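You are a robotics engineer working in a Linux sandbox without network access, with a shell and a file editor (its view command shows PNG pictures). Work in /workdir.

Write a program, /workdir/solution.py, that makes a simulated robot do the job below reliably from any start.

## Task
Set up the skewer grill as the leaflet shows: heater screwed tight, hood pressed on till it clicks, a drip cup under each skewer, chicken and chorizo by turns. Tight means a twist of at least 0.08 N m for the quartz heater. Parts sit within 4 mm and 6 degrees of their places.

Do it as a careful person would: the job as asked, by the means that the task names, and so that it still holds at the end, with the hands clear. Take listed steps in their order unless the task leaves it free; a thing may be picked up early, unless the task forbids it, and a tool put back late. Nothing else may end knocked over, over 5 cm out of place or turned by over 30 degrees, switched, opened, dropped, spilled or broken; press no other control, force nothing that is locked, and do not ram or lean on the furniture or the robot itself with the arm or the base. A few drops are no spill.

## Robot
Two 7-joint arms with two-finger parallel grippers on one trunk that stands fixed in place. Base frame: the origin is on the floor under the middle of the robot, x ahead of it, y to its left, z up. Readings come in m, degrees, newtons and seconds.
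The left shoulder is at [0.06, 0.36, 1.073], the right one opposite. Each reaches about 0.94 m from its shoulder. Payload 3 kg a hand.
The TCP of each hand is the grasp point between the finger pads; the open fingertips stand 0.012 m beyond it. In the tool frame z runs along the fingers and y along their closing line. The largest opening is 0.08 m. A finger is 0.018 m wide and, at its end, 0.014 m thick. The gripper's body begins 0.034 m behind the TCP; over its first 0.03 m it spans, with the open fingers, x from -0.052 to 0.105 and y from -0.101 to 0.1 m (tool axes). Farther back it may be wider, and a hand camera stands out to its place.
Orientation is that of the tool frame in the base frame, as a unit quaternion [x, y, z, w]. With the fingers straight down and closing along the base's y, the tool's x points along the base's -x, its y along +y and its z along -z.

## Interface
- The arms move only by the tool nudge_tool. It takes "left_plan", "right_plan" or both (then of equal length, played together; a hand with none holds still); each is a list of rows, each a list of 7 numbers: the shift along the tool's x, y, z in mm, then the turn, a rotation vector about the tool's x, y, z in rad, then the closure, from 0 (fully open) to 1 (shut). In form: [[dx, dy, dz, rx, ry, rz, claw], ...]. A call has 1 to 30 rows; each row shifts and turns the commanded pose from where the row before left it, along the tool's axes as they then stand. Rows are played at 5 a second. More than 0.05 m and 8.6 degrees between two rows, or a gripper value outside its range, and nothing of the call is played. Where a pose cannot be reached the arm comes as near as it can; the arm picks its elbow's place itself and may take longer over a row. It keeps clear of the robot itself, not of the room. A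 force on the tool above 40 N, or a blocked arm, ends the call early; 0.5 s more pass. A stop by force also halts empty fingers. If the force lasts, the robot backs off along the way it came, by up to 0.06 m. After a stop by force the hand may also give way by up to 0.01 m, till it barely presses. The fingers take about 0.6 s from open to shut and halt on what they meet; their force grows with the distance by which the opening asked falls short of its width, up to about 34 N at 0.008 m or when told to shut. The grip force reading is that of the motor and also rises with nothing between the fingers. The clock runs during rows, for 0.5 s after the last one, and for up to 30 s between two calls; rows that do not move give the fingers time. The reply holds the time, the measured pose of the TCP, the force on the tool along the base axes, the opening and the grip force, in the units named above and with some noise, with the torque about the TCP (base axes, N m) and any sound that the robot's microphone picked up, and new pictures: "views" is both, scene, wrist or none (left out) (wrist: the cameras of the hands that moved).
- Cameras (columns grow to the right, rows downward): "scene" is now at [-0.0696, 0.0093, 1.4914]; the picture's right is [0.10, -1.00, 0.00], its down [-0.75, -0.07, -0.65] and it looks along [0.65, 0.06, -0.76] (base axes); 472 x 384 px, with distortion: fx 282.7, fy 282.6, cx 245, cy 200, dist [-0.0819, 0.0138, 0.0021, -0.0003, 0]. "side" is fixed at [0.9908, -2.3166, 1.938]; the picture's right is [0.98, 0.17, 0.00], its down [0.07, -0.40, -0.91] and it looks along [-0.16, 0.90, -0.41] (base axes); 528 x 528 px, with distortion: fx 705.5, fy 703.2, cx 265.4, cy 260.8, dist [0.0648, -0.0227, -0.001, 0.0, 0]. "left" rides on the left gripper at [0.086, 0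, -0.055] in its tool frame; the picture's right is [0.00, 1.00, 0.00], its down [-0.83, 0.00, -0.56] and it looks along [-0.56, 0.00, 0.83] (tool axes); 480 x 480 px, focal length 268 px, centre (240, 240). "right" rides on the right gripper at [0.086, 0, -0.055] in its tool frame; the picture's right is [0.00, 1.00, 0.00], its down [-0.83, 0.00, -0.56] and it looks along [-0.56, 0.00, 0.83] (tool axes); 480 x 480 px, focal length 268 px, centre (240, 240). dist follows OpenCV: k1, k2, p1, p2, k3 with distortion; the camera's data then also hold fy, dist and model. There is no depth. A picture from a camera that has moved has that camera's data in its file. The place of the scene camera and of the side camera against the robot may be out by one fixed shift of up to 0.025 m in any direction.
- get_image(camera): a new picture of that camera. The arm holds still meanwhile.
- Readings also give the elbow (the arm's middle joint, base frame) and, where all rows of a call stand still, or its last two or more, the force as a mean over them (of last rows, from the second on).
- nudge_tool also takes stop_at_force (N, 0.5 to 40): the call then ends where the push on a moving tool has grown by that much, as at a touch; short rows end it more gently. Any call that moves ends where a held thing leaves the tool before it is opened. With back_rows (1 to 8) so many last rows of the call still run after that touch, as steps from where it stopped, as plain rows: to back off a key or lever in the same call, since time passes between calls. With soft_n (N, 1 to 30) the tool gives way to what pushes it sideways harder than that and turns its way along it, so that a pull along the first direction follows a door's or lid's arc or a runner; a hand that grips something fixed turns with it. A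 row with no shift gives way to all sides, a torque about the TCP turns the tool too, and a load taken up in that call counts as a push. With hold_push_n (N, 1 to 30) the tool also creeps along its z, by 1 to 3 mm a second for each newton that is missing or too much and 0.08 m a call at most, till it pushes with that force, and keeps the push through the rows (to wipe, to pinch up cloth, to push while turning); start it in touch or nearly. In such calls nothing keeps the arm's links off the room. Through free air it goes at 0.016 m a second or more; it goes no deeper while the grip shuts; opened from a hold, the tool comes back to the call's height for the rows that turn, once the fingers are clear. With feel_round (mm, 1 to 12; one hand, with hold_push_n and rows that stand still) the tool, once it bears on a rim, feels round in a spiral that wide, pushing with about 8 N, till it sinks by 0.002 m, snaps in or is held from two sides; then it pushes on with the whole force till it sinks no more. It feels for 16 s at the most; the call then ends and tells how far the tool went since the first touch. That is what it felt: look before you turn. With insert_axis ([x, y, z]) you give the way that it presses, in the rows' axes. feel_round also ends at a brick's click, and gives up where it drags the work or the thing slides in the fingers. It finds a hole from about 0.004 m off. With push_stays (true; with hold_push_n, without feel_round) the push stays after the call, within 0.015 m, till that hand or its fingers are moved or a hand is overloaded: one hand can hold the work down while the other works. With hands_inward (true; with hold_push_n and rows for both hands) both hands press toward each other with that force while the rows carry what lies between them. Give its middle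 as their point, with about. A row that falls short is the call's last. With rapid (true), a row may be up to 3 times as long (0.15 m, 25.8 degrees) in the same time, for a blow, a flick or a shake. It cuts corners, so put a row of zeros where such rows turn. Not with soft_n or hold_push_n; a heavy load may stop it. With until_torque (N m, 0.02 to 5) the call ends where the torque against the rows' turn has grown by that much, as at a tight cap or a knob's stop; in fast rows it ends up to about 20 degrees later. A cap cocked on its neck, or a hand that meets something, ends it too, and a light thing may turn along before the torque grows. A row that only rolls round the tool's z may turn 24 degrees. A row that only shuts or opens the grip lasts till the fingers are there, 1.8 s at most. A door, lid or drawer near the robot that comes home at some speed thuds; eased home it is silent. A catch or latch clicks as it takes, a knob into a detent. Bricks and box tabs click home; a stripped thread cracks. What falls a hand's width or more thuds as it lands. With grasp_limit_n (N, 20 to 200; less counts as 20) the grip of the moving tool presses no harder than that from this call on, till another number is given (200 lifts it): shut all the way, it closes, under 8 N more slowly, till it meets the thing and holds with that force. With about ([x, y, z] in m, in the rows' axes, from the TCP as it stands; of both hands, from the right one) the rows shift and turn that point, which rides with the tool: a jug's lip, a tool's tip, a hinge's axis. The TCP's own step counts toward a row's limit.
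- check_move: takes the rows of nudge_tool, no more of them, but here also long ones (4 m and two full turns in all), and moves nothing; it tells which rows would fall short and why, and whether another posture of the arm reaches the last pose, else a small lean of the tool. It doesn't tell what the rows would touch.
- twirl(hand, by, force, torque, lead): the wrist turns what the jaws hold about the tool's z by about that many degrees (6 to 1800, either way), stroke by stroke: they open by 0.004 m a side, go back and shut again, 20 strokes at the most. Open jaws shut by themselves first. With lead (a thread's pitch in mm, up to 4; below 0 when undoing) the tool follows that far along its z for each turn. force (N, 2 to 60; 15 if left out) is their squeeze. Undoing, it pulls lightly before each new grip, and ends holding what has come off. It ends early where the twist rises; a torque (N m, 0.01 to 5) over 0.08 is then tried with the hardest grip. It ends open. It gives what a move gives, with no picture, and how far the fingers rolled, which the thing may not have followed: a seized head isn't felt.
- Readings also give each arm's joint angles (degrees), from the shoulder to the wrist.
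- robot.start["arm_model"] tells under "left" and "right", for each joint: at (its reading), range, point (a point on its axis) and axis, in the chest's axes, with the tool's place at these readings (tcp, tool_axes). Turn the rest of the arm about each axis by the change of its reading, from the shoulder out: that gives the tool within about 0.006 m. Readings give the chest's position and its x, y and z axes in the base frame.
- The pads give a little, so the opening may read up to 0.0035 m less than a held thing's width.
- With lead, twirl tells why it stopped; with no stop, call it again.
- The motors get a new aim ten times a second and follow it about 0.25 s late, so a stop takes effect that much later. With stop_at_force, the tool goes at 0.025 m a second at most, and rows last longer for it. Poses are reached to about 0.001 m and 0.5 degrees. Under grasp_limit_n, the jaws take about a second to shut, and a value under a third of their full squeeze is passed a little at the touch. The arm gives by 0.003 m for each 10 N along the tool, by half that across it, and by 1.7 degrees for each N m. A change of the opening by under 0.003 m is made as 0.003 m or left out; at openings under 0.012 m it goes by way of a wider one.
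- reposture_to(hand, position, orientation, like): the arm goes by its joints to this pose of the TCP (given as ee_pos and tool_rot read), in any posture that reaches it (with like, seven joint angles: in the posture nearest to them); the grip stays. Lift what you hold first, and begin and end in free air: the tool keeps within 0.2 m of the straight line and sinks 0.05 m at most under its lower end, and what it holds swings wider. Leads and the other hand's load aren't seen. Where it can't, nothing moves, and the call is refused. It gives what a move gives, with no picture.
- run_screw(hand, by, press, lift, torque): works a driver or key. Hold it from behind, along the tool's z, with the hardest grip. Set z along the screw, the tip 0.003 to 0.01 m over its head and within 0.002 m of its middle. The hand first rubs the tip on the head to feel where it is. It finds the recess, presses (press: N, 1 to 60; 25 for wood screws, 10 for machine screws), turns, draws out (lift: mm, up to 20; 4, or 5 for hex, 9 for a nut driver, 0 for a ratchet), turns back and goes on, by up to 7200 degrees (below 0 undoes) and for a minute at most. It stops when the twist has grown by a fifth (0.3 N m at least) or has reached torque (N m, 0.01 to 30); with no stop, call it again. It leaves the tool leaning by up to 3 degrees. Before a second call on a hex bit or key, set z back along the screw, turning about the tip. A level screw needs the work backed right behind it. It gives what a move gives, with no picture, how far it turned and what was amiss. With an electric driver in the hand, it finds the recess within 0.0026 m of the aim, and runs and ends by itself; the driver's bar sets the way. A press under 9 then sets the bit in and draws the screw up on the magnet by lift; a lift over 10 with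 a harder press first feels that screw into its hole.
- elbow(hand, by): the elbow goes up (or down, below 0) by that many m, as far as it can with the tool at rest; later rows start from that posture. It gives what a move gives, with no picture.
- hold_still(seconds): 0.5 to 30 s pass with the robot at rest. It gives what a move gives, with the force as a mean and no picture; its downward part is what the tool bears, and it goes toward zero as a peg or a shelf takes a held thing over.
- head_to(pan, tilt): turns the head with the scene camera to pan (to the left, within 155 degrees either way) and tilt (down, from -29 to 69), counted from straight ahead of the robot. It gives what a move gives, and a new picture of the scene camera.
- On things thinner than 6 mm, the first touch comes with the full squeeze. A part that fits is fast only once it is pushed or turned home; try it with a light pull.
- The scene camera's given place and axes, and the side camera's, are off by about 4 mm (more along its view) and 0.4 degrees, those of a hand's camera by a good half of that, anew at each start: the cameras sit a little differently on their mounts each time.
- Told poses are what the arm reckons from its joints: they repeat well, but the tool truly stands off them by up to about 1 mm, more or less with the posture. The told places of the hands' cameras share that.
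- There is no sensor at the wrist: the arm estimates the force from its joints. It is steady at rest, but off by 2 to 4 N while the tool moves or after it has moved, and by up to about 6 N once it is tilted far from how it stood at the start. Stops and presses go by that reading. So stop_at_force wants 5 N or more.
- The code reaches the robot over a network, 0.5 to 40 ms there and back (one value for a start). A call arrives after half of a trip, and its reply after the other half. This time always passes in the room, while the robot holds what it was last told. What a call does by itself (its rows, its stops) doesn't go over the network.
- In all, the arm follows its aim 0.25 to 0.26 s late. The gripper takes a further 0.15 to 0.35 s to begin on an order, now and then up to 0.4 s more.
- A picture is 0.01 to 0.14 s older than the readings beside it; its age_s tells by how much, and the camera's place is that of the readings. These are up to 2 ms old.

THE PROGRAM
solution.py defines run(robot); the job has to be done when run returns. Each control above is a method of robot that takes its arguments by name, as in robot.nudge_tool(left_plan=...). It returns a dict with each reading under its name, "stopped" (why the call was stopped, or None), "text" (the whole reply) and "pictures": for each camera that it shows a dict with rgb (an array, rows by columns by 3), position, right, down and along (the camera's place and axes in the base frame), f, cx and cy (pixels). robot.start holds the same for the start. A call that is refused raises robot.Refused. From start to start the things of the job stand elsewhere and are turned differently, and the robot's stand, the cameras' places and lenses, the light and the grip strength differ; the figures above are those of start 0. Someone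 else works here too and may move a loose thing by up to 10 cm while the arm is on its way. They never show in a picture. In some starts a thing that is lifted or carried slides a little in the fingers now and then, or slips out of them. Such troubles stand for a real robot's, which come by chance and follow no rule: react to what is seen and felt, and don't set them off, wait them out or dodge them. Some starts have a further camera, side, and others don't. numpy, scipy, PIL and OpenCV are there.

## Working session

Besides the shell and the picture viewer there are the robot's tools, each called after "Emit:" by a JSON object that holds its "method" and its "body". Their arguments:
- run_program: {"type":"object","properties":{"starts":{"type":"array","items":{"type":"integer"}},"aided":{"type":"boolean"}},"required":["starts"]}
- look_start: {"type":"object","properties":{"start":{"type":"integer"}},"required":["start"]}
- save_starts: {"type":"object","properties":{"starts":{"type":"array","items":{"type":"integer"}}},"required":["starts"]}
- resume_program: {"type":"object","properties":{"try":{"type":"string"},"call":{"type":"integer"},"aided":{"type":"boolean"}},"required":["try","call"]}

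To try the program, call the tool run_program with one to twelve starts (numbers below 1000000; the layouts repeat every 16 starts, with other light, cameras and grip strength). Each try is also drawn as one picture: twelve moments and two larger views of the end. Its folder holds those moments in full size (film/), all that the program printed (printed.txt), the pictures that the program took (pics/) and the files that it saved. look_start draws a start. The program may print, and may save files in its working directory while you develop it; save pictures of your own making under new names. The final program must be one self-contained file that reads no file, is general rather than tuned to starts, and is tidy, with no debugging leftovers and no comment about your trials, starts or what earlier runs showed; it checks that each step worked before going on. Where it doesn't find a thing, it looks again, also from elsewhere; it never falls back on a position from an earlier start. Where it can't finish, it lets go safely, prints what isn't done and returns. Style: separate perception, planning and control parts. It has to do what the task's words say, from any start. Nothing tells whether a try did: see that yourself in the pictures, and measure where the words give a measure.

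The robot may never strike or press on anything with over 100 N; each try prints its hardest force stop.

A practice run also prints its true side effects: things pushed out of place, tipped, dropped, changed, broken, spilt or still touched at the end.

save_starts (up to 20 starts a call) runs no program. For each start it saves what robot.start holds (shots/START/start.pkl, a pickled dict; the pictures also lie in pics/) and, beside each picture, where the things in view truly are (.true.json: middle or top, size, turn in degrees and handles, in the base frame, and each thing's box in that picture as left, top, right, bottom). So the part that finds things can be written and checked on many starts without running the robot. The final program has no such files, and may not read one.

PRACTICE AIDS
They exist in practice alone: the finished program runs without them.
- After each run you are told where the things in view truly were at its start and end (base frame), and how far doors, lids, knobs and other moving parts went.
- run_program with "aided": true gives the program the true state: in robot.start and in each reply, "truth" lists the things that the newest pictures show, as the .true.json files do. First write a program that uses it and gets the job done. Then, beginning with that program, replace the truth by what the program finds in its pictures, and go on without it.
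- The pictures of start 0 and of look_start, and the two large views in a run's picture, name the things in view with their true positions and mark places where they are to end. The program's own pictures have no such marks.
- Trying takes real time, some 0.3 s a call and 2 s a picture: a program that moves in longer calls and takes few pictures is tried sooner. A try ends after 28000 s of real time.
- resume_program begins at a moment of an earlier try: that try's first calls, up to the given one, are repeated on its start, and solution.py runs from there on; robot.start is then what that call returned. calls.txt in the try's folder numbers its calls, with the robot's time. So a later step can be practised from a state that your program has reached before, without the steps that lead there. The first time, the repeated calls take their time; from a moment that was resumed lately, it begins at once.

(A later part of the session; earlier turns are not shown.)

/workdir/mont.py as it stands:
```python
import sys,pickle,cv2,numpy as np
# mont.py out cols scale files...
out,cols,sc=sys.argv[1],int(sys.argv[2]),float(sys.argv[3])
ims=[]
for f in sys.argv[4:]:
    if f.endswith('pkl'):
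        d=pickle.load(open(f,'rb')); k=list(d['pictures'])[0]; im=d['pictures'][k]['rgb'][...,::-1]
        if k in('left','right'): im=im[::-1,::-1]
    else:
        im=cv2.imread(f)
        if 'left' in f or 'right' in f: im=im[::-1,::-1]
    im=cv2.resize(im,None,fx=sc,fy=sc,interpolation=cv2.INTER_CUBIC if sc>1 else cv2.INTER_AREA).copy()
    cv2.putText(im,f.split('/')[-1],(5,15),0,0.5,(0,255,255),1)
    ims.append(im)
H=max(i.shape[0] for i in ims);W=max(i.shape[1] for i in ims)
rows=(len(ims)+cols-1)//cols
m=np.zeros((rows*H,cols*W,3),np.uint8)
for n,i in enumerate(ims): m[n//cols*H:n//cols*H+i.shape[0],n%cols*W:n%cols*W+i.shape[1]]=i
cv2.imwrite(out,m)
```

View /workdir/v/a.png

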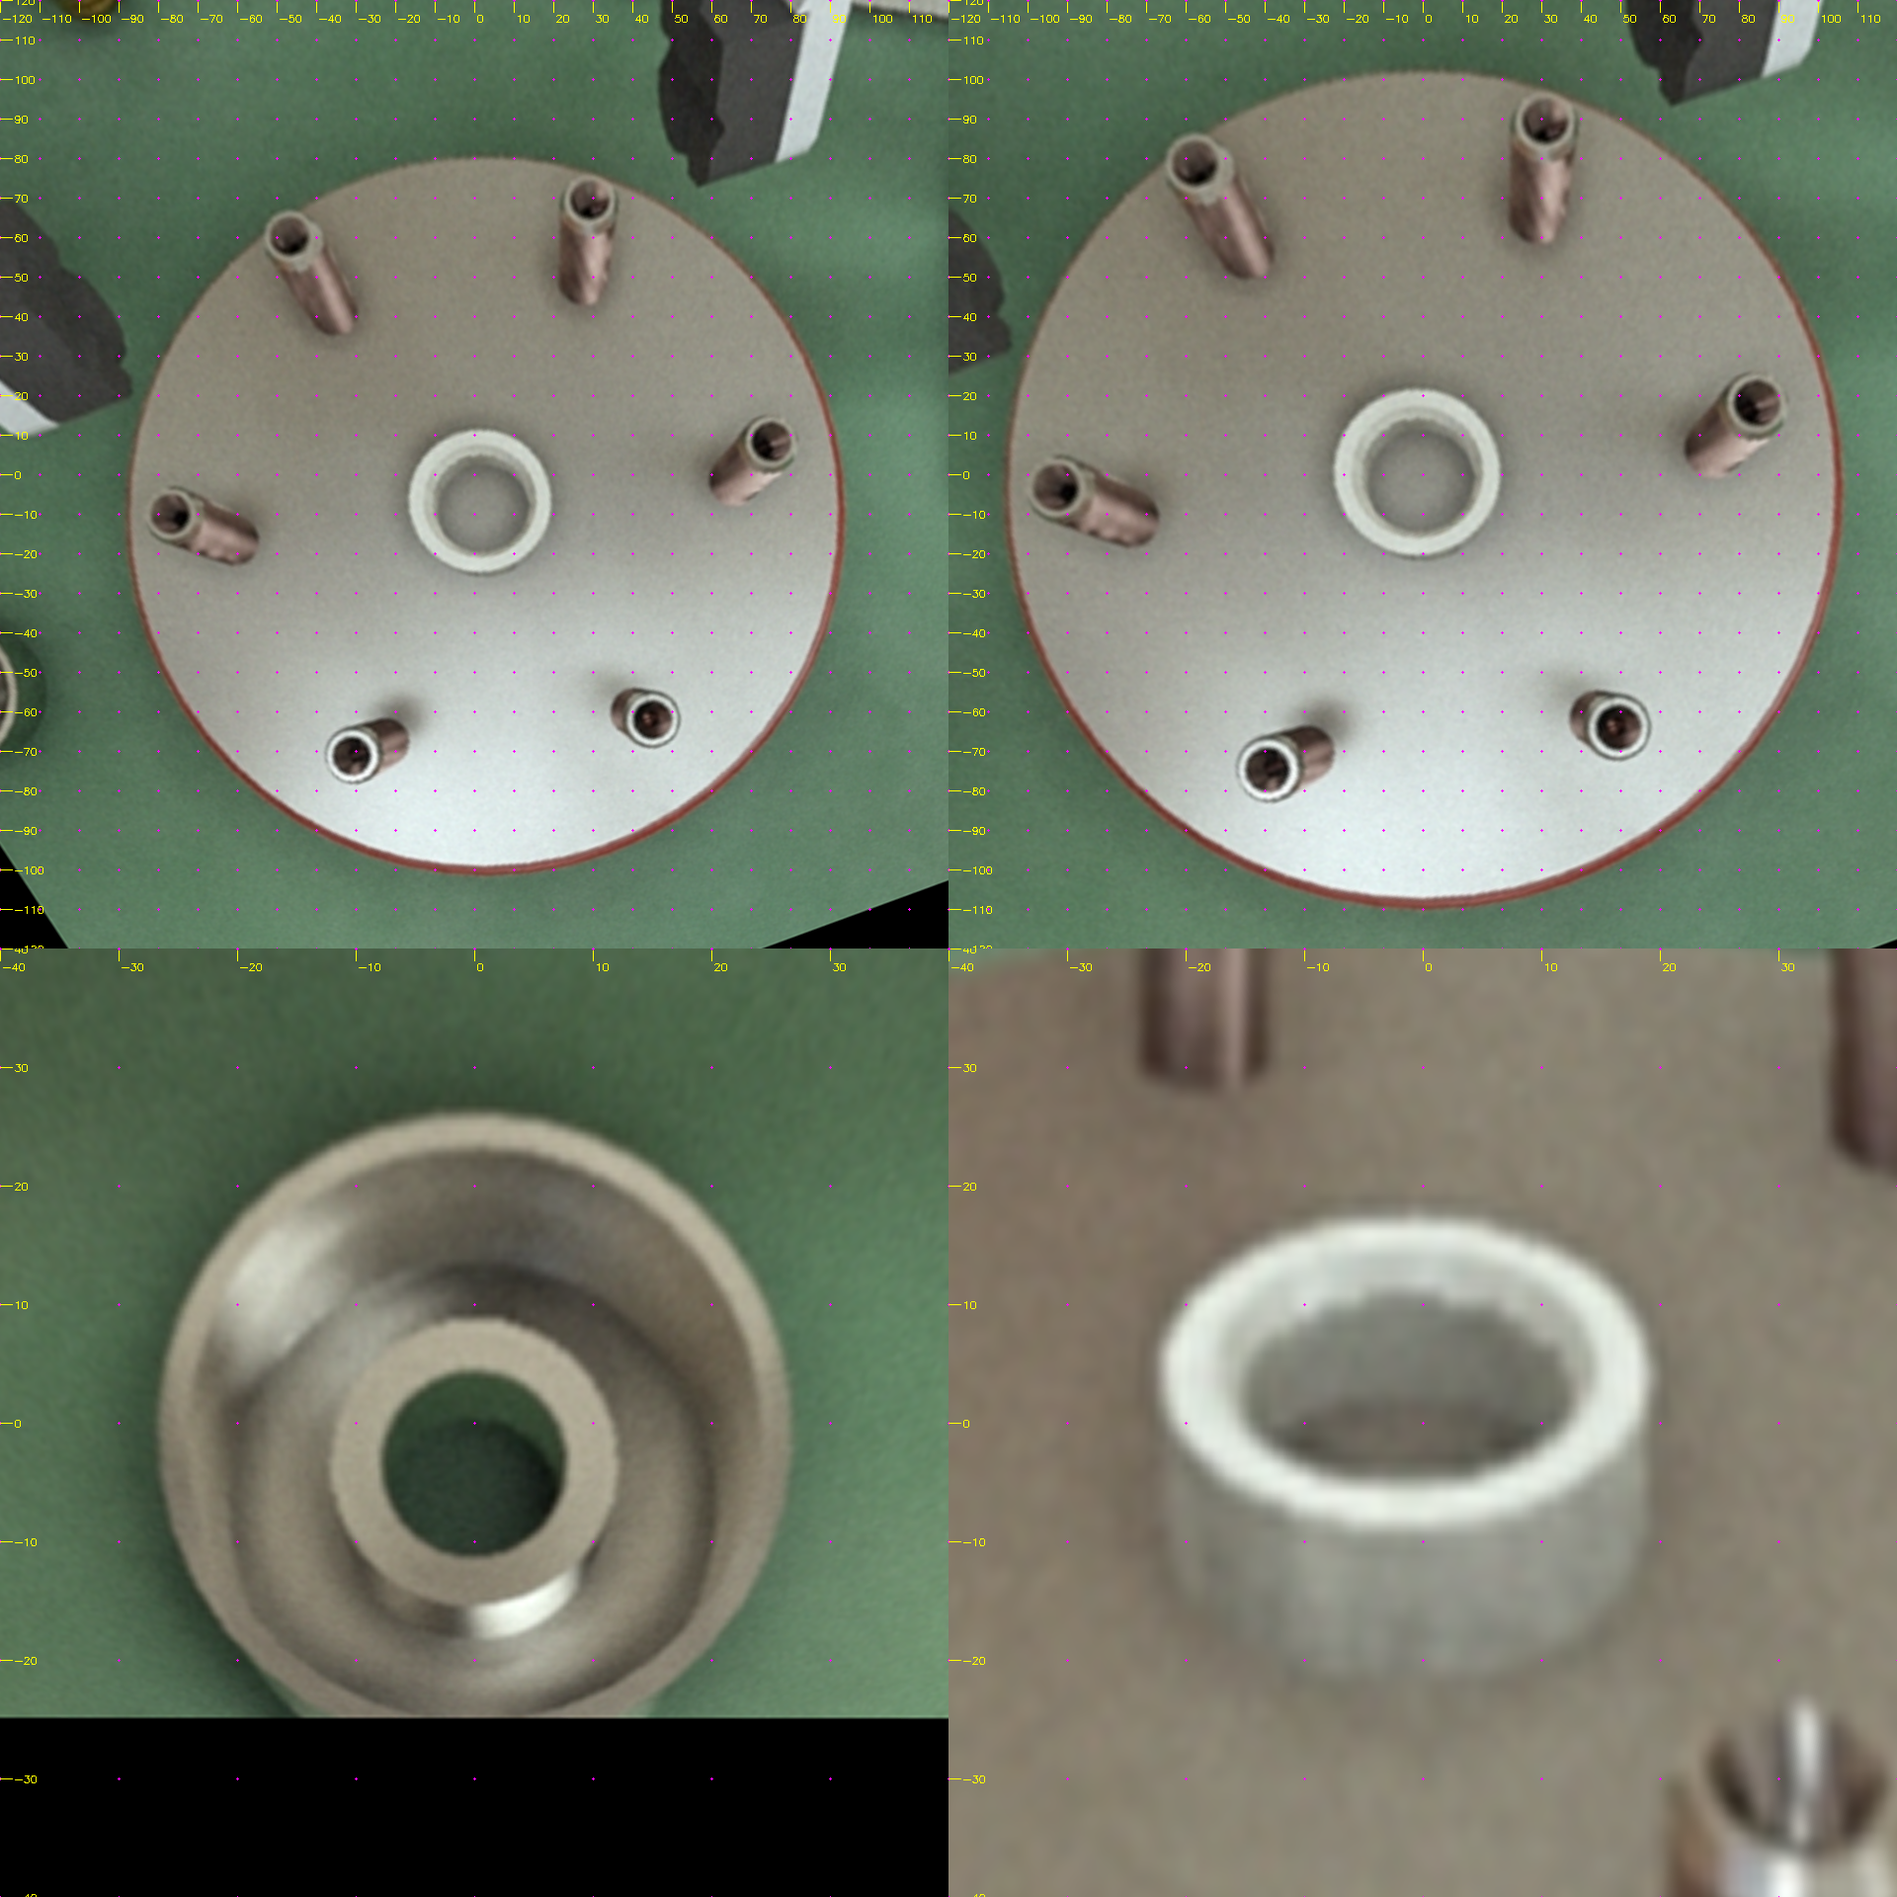

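View /workdir/v/b.png

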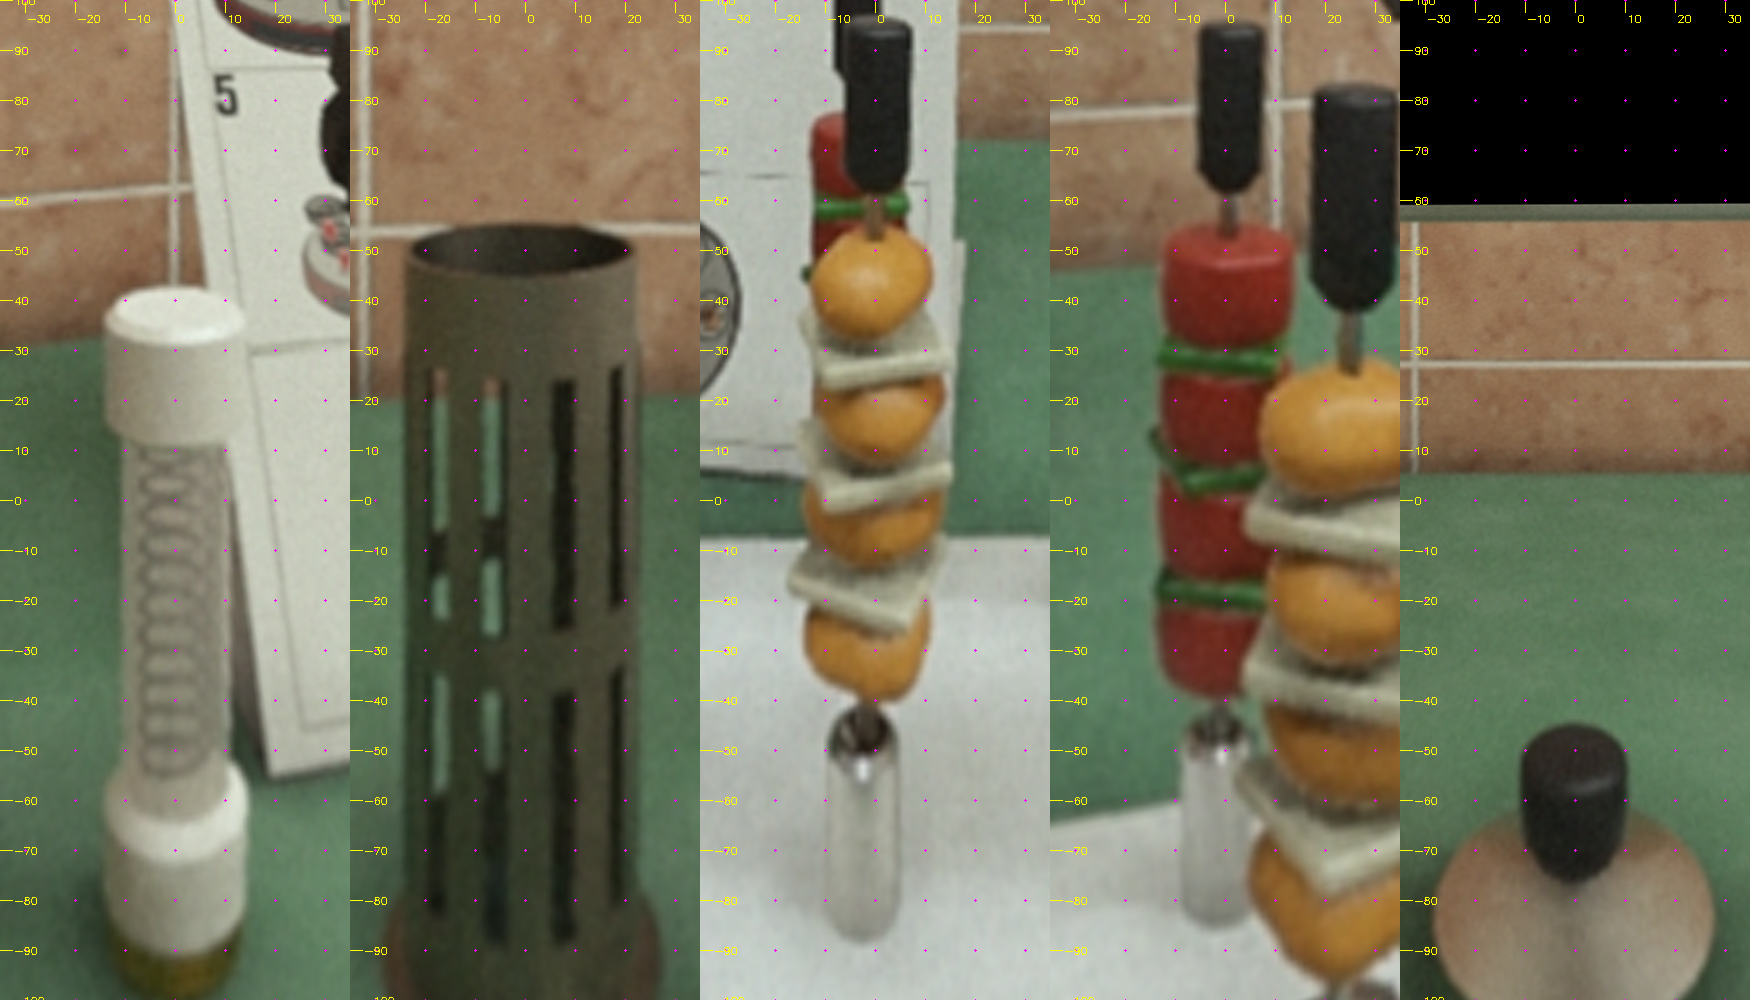

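```bash
cd /workdir; cat > lib0.py <<'E'
import numpy as np, cv2, pickle
from scipy.spatial.transform import Rotation as Rot
SH={'left':np.array([0.06,0.36,1.073]),'right':np.array([0.06,-0.36,1.073])}
UP=np.array([0,0,1.])
def tool_R(az=0,tilt=0,roll=0):
    R0=Rot.from_quat([0,1,0,0])
    return (Rot.from_euler('z',az,degrees=True)*Rot.from_euler('y',-tilt,degrees=True)*R0*Rot.from_euler('z',roll,degrees=True)).as_matrix()
def azim(h,p): return np.degrees(np.arctan2(p[1]-SH[h][1],p[0]-SH[h][0]))
def ext(h,p,R):
    z=R[:,2];d=np.array(p)-0.207*z-SH[h];a=d@z;r=np.linalg.norm(d-a*z)
    return np.hypot(a,r-0.088)
class Bot:
    def __init__(s,robot):
        s.r=robot; s.last=robot.start; s.claw={h:(0. if robot.start[h+'_grasp_force']<3 else 1.) for h in SH}; s.n=0
        s.cmd={h:s.pose(h) for h in SH}
    def pose(s,h):
        return np.array(s.last[h+'_ee_pos']),Rot.from_quat(s.last[h+'_tool_rot']).as_matrix()
    def rows(s,h,p,R,step=0.04,claw=None):
        p0,R0=s.cmd[h]
        if claw is not None: s.claw[h]=claw
        rv=Rot.from_matrix(R0.T@R).as_rotvec()
        n=int(max(1,np.ceil(np.linalg.norm(p-p0)/step),np.ceil(np.degrees(np.linalg.norm(rv))/7)))
        out=[];Rc=R0
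        for i in range(n):
            out.append([*map(float,Rc.T@(p-p0)/n*1000),*map(float,rv/n),s.claw[h]]); Rc=Rc@Rot.from_rotvec(rv/n).as_matrix()
        s.cmd[h]=(p,R)
        return out
    def rep(s,h):
        L=s.last;p,R=s.pose(h)
        print(h,L['time_s'],L[h+'_ee_pos'],'err',np.round((p-s.cmd[h][0])*1000,1),np.round(np.degrees(Rot.from_matrix(R@s.cmd[h][1].T).as_rotvec()),1),'F',L[h+'_wrist_force'],'T',L[h+'_torque'],'w',L[h+'_gripper_width'],L[h+'_grasp_force'],L[h+'_joint angles'],L['stopped'],{k:v for k,v in L.items() if k not in s.r.start and 'allow' not in k})
    def play(s,h,rows,**k):
        for i in range(0,len(rows),30):
            s.last=s.r.nudge_tool(**{h+'_plan':rows[i:i+30]},**k)
            if s.last['stopped']: break
        s.rep(h)
        if s.last['stopped'] or 'hold_push_n' in k: s.cmd[h]=s.pose(h)
        return s.last
    def go(s,h,p,R=None,step=0.04,claw=None,**k):
        if R is None: R=s.cmd[h][1]
        print('go',np.round(p,4),end=' ')
        return s.play(h,s.rows(h,np.array(p,float),R,step,claw),**k)
    def rel(s,h,d,**k): return s.go(h,s.cmd[h][0]+d,**k)
    def grip(s,h,c,n=2,**k):
        s.claw[h]=c;print('grip',end=' ')
        return s.play(h,[[0,0,0,0,0,0,c]]*n,**k)
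    def snap(s,c,name,show=None):
        r=s.r.get_image(camera=c); p=r['pictures'][c]
        pickle.dump({**r},open(name+'.pkl','wb'))
        if show:
            for t in r.get('truth',[]):
                if show in t['name']: print('   TRUTH',name,t)
        return r
    def look(s,h,target,dist,az,tilt,name,roll=0):
        R=tool_R(az,tilt,roll); al=R@np.array([-0.5625,0,0.8267])
        p=np.array(target)-al*dist-R@np.array([0.086,0,-0.055])
        s.go(h,p,R); s.grip(h,s.claw[h]); return s.snap(h,name)
E
cat lib0.py > solution.py; cat >> solution.py <<'E'
def run(robot):
    b=Bot(robot);T=robot.start['truth']
    f=lambda n:[t for t in T if n in t['name']]
    base=np.array(f('base')[0]['centre']);H=np.array(f('quartz')[0]['centre'])
    h='left'
    p=np.r_[H[:2],0.857];R=tool_R(azim(h,p),45)
    b.go(h,p-R[:,2]*0.08,R,claw=0.3);b.grip(h,0.3);b.grip(h,0.3);b.snap(h,'h0')
    b.go(h,p,R,step=0.015);b.grip(h,0.3);b.snap(h,'h1')
    b.grip(h,1);b.snap(h,'h2','quartz')
    b.rel(h,UP*0.1,step=0.015);b.snap(h,'h3','quartz')
    q=np.r_[base[:2],0.957];R=tool_R(azim(h,q),45)
    b.go(h,q,R,step=0.025);b.go(h,q-UP*0.035,R,step=0.01);b.grip(h,1);b.snap(h,'h4','quartz')
    b.rel(h,-UP*0.03,step=0.002,stop_at_force=5);b.snap(h,'h5','quartz')
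    b.grip(h,1)
    b.grip(h,0.3);b.snap(h,'h6','quartz')
    b.rel(h,-R[:,2]*0.06,step=0.02);b.snap(h,'h7','quartz')
    b.go(h,[0.6,0.3,1.05],tool_R())
    h='right'
    b.go(h,[0.55,-0.3,1.1],tool_R())
    R=tool_R(azim(h,q),0)
    b.go(h,np.r_[base[:2],1.0],R);b.go(h,np.r_[base[:2],0.95],R,claw=0.3);b.grip(h,0.3)
    r=b.snap(h,'h8','quartz')
    t=[t for t in r['truth'] if 'quartz' in t['name']][0]
    b.go(h,np.r_[base[:2],t['foot_top_z'][1]-0.011],R,step=0.01);b.grip(h,0.3);b.snap(h,'h9','quartz')
    for i in range(6):
        b.last=robot.twirl(hand=h,by=360,force=20,torque=0.12,lead=3);b.rep(h);b.cmd[h]=b.pose(h)
        print(b.last['text'][-400:])
        b.snap(h,f'tw{i}','quartz')
        if b.last['stopped'] or 'twist' in b.last['text']:break
E
```

```text
(no output)
```

Emit:
{"method": "run_program", "body": {"starts": [0], "aided": true}}

```text
start 0: the program ran to its end; ended at 119 s after 37 calls; force stops 0; side effects: none; picture: runs/004_start0/film.png
truly, at the start (base frame, m): red grill base middle [0.712, -0.048, 0.779], turned -83.0 degrees; slotted heater guard middle [0.951, 0.162, 0.81], turned -89.0 degrees; drip cup middle [0.655, 0.143, 0.748], turned -70.0 degrees; chicken skewer middle [0.755, -0.251, 0.84], turned 148.0 degrees; drip cup middle [0.7, 0.23, 0.748], turned -76.0 degrees; chorizo skewer middle [0.824, -0.251, 0.84], turned -59.0 degrees; drip cup middle [0.586, 0.228, 0.748], turned -112.0 degrees; chicken skewer middle [0.754, -0.322, 0.84], turned 27.0 degrees; drip cup middle [0.798, 0.141, 0.748], turned -105.0 degrees; chorizo skewer middle [0.826, -0.319, 0.84], turned -163.0 degrees; drip cup middle [0.82, 0.231, 0.748], turned -89.0 degrees; chicken skewer middle [0.755, -0.39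, 0.84], turned -23.0 degrees; drip cup middle [0.685, 0.309, 0.748], turned -84.0 degrees; chorizo skewer middle [0.823, -0.389, 0.84], turned -103.0 degrees; quartz heater middle [0.914, 0.103, 0.804], turned -94.0 degrees; guard hood middle [0.882, 0.36, 0.76], turned -51.0 degrees
truly, at the end (base frame, m): red grill base middle [0.712, -0.048, 0.779], turned -83.0 degrees; slotted heater guard middle [0.951, 0.162, 0.81], turned -89.0 degrees; drip cup middle [0.655, 0.143, 0.748], turned -70.0 degrees; chicken skewer middle [0.755, -0.251, 0.84], turned 148.0 degrees; drip cup middle [0.7, 0.23, 0.748], turned -76.0 degrees; chorizo skewer middle [0.824, -0.251, 0.84], turned -59.0 degrees; drip cup middle [0.586, 0.228, 0.748], turned -112.0 degrees; chicken skewer middle [0.754, -0.322, 0.84], turned 27.0 degrees; drip cup middle [0.798, 0.141, 0.748], turned -105.0 degrees; chorizo skewer middle [0.826, -0.319, 0.84], turned -163.0 degrees; drip cup middle [0.82, 0.231, 0.748], turned -89.0 degrees; chicken skewer middle [0.755, -0.39, 0.84], turned -23.0 degrees; drip cup middle [0.685, 0.309, 0.748], turned -84.0 degrees; chorizo skewer middle [0.823, -0.389, 0.84], turned -103.0 degrees; quartz heater middle [0.712, -0.048, 0.848], turned 76.0 degrees; guard hood middle [0.882, 0.36, 0.76], turned -51.0 degrees
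 0.0439 0.1 [12.3, 42.3, 17.5, 82.3, -14.2, 57.7, 8.0] None {'left_mean force': [-0.28, -0.82, 1.14], 'right_mean force': [0.02, 0.04, 0.37], 'fingers rolled': 360.0, 'strokes': 4}
[0.0, 0.1, 0.4]
right_mean force: [0.02, 0.04, 0.37]
right_torque: [0.08, 0.11, 0.0]
right_gripper_width: 0.0439
right_grasp_force: 0.1
right_joint angles: [12.3, 42.3, 17.5, 82.3, -14.2, 57.7, 8.0]
right_elbow: [0.319, -0.2779, 1.2541]
chest position: [0.0001, -0.0, 1.0729]
chest axes: [[1.0, 0.0, 0.0], [0.0, 1.0, 0.0], [0.0, 0.0, 1.0]]
head pan, tilt: [5.6, 49.2]
fingers rolled: 360.0
strokes: 4
   TRUTH tw0 {'name': 'quartz heater', 'centre': [0.712, -0.048, 0.854], 'size': [0.028, 0.028, 0.128], 'yaw': -113.0, 'tilt': 0, 'foot_top_z': [0.79, 0.918]}
right 92.0 [0.7115, -0.0474, 0.9039] err [ 0.4  0.2 -3.5] [ 0.1  0.5 -0.1] F [0.8, -0.2, 0.2] T [0.03, 0.16, 0.09] w 0.0439 0.0 [15.9, 42.2, 12.7, 82.0, -10.1, 57.6, 5.9] None {'left_mean force': [0.4, -0.19, -0.28], 'right_mean force': [0.59, -0.45, 0.09], 'fingers rolled': 360.0, 'strokes': 4}
, -0.2, 0.2]
right_mean force: [0.59, -0.45, 0.09]
right_torque: [0.03, 0.16, 0.09]
right_gripper_width: 0.0439
right_grasp_force: 0.0
right_joint angles: [15.9, 42.2, 12.7, 82.0, -10.1, 57.6, 5.9]
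right_elbow: [0.3162, -0.2681, 1.2529]
chest position: [0.0001, -0.0, 1.0729]
chest axes: [[1.0, 0.0, 0.0], [0.0, 1.0, 0.0], [0.0, 0.0, 1.0]]
head pan, tilt: [5.6, 49.2]
fingers rolled: 360.0
strokes: 4
   TRUTH tw1 {'name': 'quartz heater', 'centre': [0.712, -0.048, 0.85], 'size': [0.028, 0.028, 0.128], 'yaw': -113.0, 'tilt': 0, 'foot_top_z': [0.786, 0.914]}
right 118.6 [0.7117, -0.0474, 0.902] err [ 0.2  0.  -1.9] [ 0.1  0.4 62.2] F [0.4, 0.3, 0.7] T [0.01, 0.27, -0.05] w 0.0435 0.1 [9.6, 43.9, 21.4, 81.5, -17.8, 58.7, -52.2] the twist at the wrist rose to the torque asked for {'left_mean force': [0.07, -0.33, 0.12], 'right_mean force': [0.51, 0.3, 0.72], 'fingers rolled': 165.0, 'strokes': 4}
que: [0.01, 0.27, -0.05]
right_gripper_width: 0.0435
right_grasp_force: 0.1
right_joint angles: [9.6, 43.9, 21.4, 81.5, -17.8, 58.7, -52.2]
right_elbow: [0.326, -0.285, 1.248]
chest position: [0.0001, -0.0, 1.0729]
chest axes: [[1.0, 0.0, 0.0], [0.0, 1.0, 0.0], [0.0, 0.0, 1.0]]
head pan, tilt: [5.6, 49.2]
fingers rolled: 165.0
strokes: 4
stopped: the twist at the wrist rose to the torque asked for
   TRUTH tw2 {'name': 'quartz heater', 'centre': [0.712, -0.048, 0.848], 'size': [0.028, 0.028, 0.128], 'yaw': 76.0, 'tilt': 0, 'foot_top_z': [0.784, 0.912]}
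```

```bash
cd /workdir; R=$(ls -d runs/* | tail -1); cat $R/printed.txt; tail -3 $R/calls.txt; python3 mont.py v/a.png 4 1 $R/h?.pkl $R/tw*.pkl
```

```text
go [0.8598 0.1193 0.9136] left 2.2 [0.8591, 0.1187, 0.9137] err [-0.7 -0.6  0.1] [ 0.2  0.2 -0.1] F [1.7, 0.3, 0.3] T [0.19, 0.25, 0.01] w 0.0561 0.1 [13.7, 50.6, 2.4, 84.1, -12.1, 0.6, 9.6] None {}
grip left 3.1 [0.8591, 0.1192, 0.9132] err [-0.7 -0.1 -0.4] [-0.  -0.  -0.1] F [1.7, 0.7, 0.4] T [0.07, 0.27, 0.08] w 0.0561 0.2 [13.9, 50.5, 2.1, 84.3, -12.0, 0.2, 9.7] None {'left_mean force': [1.66, 0.66, 0.44], 'right_mean force': [0.24, -0.05, 0.79]}
grip left 4.0 [0.8591, 0.1192, 0.9132] err [-0.7 -0.1 -0.4] [-0.  -0.  -0.1] F [1.7, 0.7, 0.5] T [0.07, 0.27, 0.1] w 0.0561 0.1 [13.8, 50.5, 2.1, 84.3, -12.0, 0.2, 9.7] None {'left_mean force': [1.65, 0.69, 0.44], 'right_mean force': [0.25, 0.01, 0.79]}
go [0.914 0.103 0.857] left 5.7 [0.913, 0.1036, 0.857] err [-1.   0.6  0. ] [ 0.   0.1 -0.2] F [2.0, 1.1, 1.1] T [0.03, 0.3, 0.04] w 0.0561 0.0 [13.6, 70.0, 4.3, 56.6, -10.9, 8.6, 6.7] None {}
grip left 6.6 [0.913, 0.1033, 0.8565] err [-1.   0.3 -0.5] [-0.  -0.  -0.1] F [1.7, 0.7, 0.8] T [0.04, 0.22, 0.04] w 0.0561 0.1 [13.6, 70.1, 4.3, 56.5, -10.9, 8.6, 6.7] None {'left_mean force': [1.89, 0.76, 0.69], 'right_mean force': [0.61, 0.01, 1.01]}
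grip left 8.4 [0.913, 0.1033, 0.8566] err [-1.   0.3 -0.4] [ 0.   0.1 -0.2] F [1.9, 0.7, 0.7] T [0.05, 0.24, 0.03] w 0.0275 34.0 [13.6, 70.1, 4.3, 56.5, -10.9, 8.6, 6.7] None {'left_mean force': [1.9, 0.7, 0.69], 'right_mean force': [0.62, 0.01, 1.02]}
   TRUTH h2 {'name': 'quartz heater', 'centre': [0.914, 0.103, 0.804], 'size': [0.028, 0.028, 0.128], 'yaw': -94.0, 'tilt': 0, 'foot_top_z': [0.74, 0.868]}
go [0.914 0.103 0.957] left 10.3 [0.9134, 0.1033, 0.9565] err [-0.6  0.3 -0.5] [ 0.   0.1 -0.1] F [2.0, -1.4, -1.7] T [0.27, 0.16, 0.29] w 0.0275 34.2 [12.8, 58.2, 5.5, 63.2, -10.5, 14.0, 6.2] None {}
   TRUTH h3 {'name': 'quartz heater', 'centre': [0.914, 0.103, 0.904], 'size': [0.028, 0.028, 0.128], 'yaw': -94.0, 'tilt': 0, 'foot_top_z': [0.84, 0.968]}
go [ 0.712 -0.048  0.957] left 13.0 [0.7117, -0.0481, 0.9571] err [-0.3 -0.1  0.1] [ 0.  -0.   0.1] F [2.1, -0.3, -0.2] T [0.2, 0.26, -0.05] w 0.0275 33.8 [30.1, 35.5, 0.0, 104.2, -14.3, -4.9, 12.9] None {}
go [ 0.712 -0.048  0.922] left 14.3 [0.7117, -0.0486, 0.9217] err [-0.3 -0.6 -0.3] [-0.1 -0.1 -0. ] F [1.7, 0.2, -1.4] T [-0.02, 0.24, 0.1] w 0.0275 33.9 [31.5, 39.6, -1.6, 103.3, -13.9, -8.2, 13.2] None {}
grip left 15.2 [0.7118, -0.0484, 0.9218] err [-0.2 -0.4 -0.2] [ 0.1 -0.   0. ] F [1.6, 0.4, -1.5] T [-0.03, 0.22, 0.09] w 0.0275 34.1 [31.4, 39.6, -1.6, 103.3, -13.9, -8.2, 13.2] None {'left_mean force': [1.7, 0.39, -1.62], 'right_mean force': [-0.06, -0.43, 0.34]}
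   TRUTH h4 {'name': 'quartz heater', 'centre': [0.713, -0.049, 0.869], 'size': [0.028, 0.028, 0.128], 'yaw': -109.0, 'tilt': 0, 'foot_top_z': [0.805, 0.933]}
go [ 0.712 -0.048  0.892] left 17.3 [0.7118, -0.0477, 0.9107] err [-0.2  0.3 18.7] [-0.2  0.   0. ] F [0.9, 2.0, 0.4] T [0.05, 0.25, 0.22] w 0.0275 34.0 [31.6, 40.9, -1.9, 103.0, -13.7, -9.2, 13.3] stopped in row 8 (left hand): the force on the tool changed by as much as was asked; the commanded pose now lies on the row's line, as far along as the tool got {'stopped in row 8 (left hand)': "the force on the tool changed by as much as was asked; the commanded pose now lies on the row's line, as far along as the tool got"}
   TRUTH h5 {'name': 'quartz heater', 'centre': [0.712, -0.048, 0.858], 'size': [0.028, 0.028, 0.128], 'yaw': -112.0, 'tilt': 0, 'foot_top_z': [0.794, 0.922]}
grip left 18.2 [0.7118, -0.0477, 0.9107] err [0. 0. 0.] [ 0.  -0.1  0.2] F [0.9, 2.2, 0.3] T [0.05, 0.22, 0.24] w 0.0275 33.6 [31.6, 40.9, -1.9, 103.0, -13.7, -9.2, 13.3] None {'left_mean force': [0.99, 2.26, 0.31], 'right_mean force': [-0.58, -0.37, 0.38]}
grip left 19.5 [0.7117, -0.0481, 0.911] err [-0.1 -0.4  0.3] [ 0.  -0.1  0.2] F [1.6, -0.1, 0.1] T [0.13, 0.22, 0.17] w 0.0554 0.1 [31.7, 40.9, -2.0, 103.0, -13.7, -9.2, 13.3] None {'left_mean force': [1.55, 0.33, 0.14], 'right_mean force': [-0.56, -0.37, 0.38]}
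   TRUTH h6 {'name': 'quartz heater', 'centre': [0.712, -0.048, 0.858], 'size': [0.028, 0.028, 0.128], 'yaw': -112.0, 'tilt': 0, 'foot_top_z': [0.794, 0.922]}
go [ 0.6758 -0.0252  0.9531] left 20.6 [0.6753, -0.0253, 0.953] err [-0.5 -0.1 -0.1] [ 0.  -0.1  0.2] F [2.7, 0.2, -0.3] T [0.12, 0.33, -0.12] w 0.0554 0.1 [32.4, 30.3, -2.8, 114.5, -14.0, -10.1, 13.4] None {}
   TRUTH h7 {'name': 'quartz heater', 'centre': [0.712, -0.048, 0.858], 'size': [0.028, 0.028, 0.128], 'yaw': -112.0, 'tilt': 0, 'foot_top_z': [0.794, 0.922]}
go [0.6  0.3  1.05] left 23.0 [0.5989, 0.2991, 1.0514] err [-1.1 -0.9  1.4] [-0.1 -0.1  0.1] F [0.7, -1.1, -0.8] T [0.21, 0.04, 0.02] w 0.0554 0.0 [1.9, 0.2, 4.5, 121.4, 0.0, 58.3, 6.5] None {}
go [ 0.55 -0.3   1.1 ] right 25.5 [0.5502, -0.2995, 1.1004] err [0.2 0.5 0.4] [-0.2  0.1 -0.1] F [-0.3, -0.7, -0.4] T [0.12, 0.0, 0.02] w 0.0799 0.0 [-21.6, -11.7, 27.1, 125.9, 5.7, 64.8, 2.6] None {}
go [ 0.712 -0.048  1.   ] right 27.6 [0.7117, -0.0489, 1.0004] err [-0.3 -0.9  0.4] [-0.1  0.1  0.1] F [0.6, -0.6, -0.1] T [0.05, 0.18, -0.07] w 0.0799 0.0 [1.0, 40.2, 34.5, 77.3, -23.0, 69.7, 11.6] None {}
go [ 0.712 -0.048  0.95 ] right 29.0 [0.7117, -0.0482, 0.9506] err [-0.3 -0.2  0.6] [-0.1  0.1  0.1] F [0.9, 0.2, -1.2] T [-0.01, 0.17, 0.04] w 0.0561 0.2 [1.5, 42.8, 32.9, 80.2, -24.3, 64.3, 12.5] None {}
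grip right 29.9 [0.7117, -0.0481, 0.9508] err [-0.3 -0.1  0.8] [-0.1  0.1  0.1] F [0.9, 0.2, -1.2] T [-0.01, 0.19, 0.06] w 0.0561 0.2 [1.5, 42.7, 32.9, 80.2, -24.3, 64.3, 12.5] None {'left_mean force': [-0.13, -0.66, 1.11], 'right_mean force': [0.86, 0.2, -1.15]}
   TRUTH h8 {'name': 'quartz heater', 'centre': [0.712, -0.048, 0.858], 'size': [0.028, 0.028, 0.128], 'yaw': -112.0, 'tilt': 0, 'foot_top_z': [0.794, 0.922]}
go [ 0.712 -0.048  0.911] right 31.2 [0.7122, -0.0482, 0.9117] err [ 0.2 -0.2  0.7] [-0.1  0.1  0.1] F [0.1, 0.1, 0.8] T [0.08, 0.18, -0.04] w 0.0561 0.1 [2.2, 45.4, 31.4, 81.5, -25.4, 60.4, 13.1] None {}
grip right 32.1 [0.7123, -0.0483, 0.9116] err [ 0.3 -0.3  0.6] [-0.1  0.1  0.1] F [0.3, -0.1, 0.7] T [0.09, 0.22, -0.03] w 0.0561 0.0 [2.2, 45.4, 31.5, 81.5, -25.4, 60.4, 13.1] None {'left_mean force': [-0.2, -0.78, 1.08], 'right_mean force': [0.25, -0.06, 0.76]}
   TRUTH h9 {'name': 'quartz heater', 'centre': [0.712, -0.048, 0.858], 'size': [0.028, 0.028, 0.128], 'yaw': -112.0, 'tilt': 0, 'foot_top_z': [0.794, 0.922]}
right 62.2 [0.7111, -0.0476, 0.9074] err [-0.9  0.4 -3.6] [-0.4  0.  -0.4] F [0.0, 0.1, 0.4] T [0.08, 0.11, 0.0] w 0.0439 0.1 [12.3, 42.3, 17.5, 82.3, -14.2, 57.7, 8.0] None {'left_mean force': [-0.28, -0.82, 1.14], 'right_mean force': [0.02, 0.04, 0.37], 'fingers rolled': 360.0, 'strokes': 4}
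[0.0, 0.1, 0.4]
right_mean force: [0.02, 0.04, 0.37]
right_torque: [0.08, 0.11, 0.0]
right_gripper_width: 0.0439
right_grasp_force: 0.1
right_joint angles: [12.3, 42.3, 17.5, 82.3, -14.2, 57.7, 8.0]
right_elbow: [0.319, -0.2779, 1.2541]
chest position: [0.0001, -0.0, 1.0729]
chest axes: [[1.0, 0.0, 0.0], [0.0, 1.0, 0.0], [0.0, 0.0, 1.0]]
head pan, tilt: [5.6, 49.2]
fingers rolled: 360.0
strokes: 4
   TRUTH tw0 {'name': 'quartz heater', 'centre': [0.712, -0.048, 0.854], 'size': [0.028, 0.028, 0.128], 'yaw': -113.0, 'tilt': 0, 'foot_top_z': [0.79, 0.918]}
right 92.0 [0.7115, -0.0474, 0.9039] err [ 0.4  0.2 -3.5] [ 0.1  0.5 -0.1] F [0.8, -0.2, 0.2] T [0.03, 0.16, 0.09] w 0.0439 0.0 [15.9, 42.2, 12.7, 82.0, -10.1, 57.6, 5.9] None {'left_mean force': [0.4, -0.19, -0.28], 'right_mean force': [0.59, -0.45, 0.09], 'fingers rolled': 360.0, 'strokes': 4}
, -0.2, 0.2]
right_mean force: [0.59, -0.45, 0.09]
right_torque: [0.03, 0.16, 0.09]
right_gripper_width: 0.0439
right_grasp_force: 0.0
right_joint angles: [15.9, 42.2, 12.7, 82.0, -10.1, 57.6, 5.9]
right_elbow: [0.3162, -0.2681, 1.2529]
chest position: [0.0001, -0.0, 1.0729]
chest axes: [[1.0, 0.0, 0.0], [0.0, 1.0, 0.0], [0.0, 0.0, 1.0]]
head pan, tilt: [5.6, 49.2]
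fingers rolled: 360.0
strokes: 4
   TRUTH tw1 {'name': 'quartz heater', 'centre': [0.712, -0.048, 0.85], 'size': [0.028, 0.028, 0.128], 'yaw': -113.0, 'tilt': 0, 'foot_top_z': [0.786, 0.914]}
right 118.6 [0.7117, -0.0474, 0.902] err [ 0.2  0.  -1.9] [ 0.1  0.4 62.2] F [0.4, 0.3, 0.7] T [0.01, 0.27, -0.05] w 0.0435 0.1 [9.6, 43.9, 21.4, 81.5, -17.8, 58.7, -52.2] the twist at the wrist rose to the torque asked for {'left_mean force': [0.07, -0.33, 0.12], 'right_mean force': [0.51, 0.3, 0.72], 'fingers rolled': 165.0, 'strokes': 4}
que: [0.01, 0.27, -0.05]
right_gripper_width: 0.0435
right_grasp_force: 0.1
right_joint angles: [9.6, 43.9, 21.4, 81.5, -17.8, 58.7, -52.2]
right_elbow: [0.326, -0.285, 1.248]
chest position: [0.0001, -0.0, 1.0729]
chest axes: [[1.0, 0.0, 0.0], [0.0, 1.0, 0.0], [0.0, 0.0, 1.0]]
head pan, tilt: [5.6, 49.2]
fingers rolled: 165.0
strokes: 4
stopped: the twist at the wrist rose to the torque asked for
   TRUTH tw2 {'name': 'quartz heater', 'centre': [0.712, -0.048, 0.848], 'size': [0.028, 0.028, 0.128], 'yaw': 76.0, 'tilt': 0, 'foot_top_z': [0.784, 0.912]}
35 92.0 s get_image
36 118.6 s twirl
37 118.6 s get_image
```

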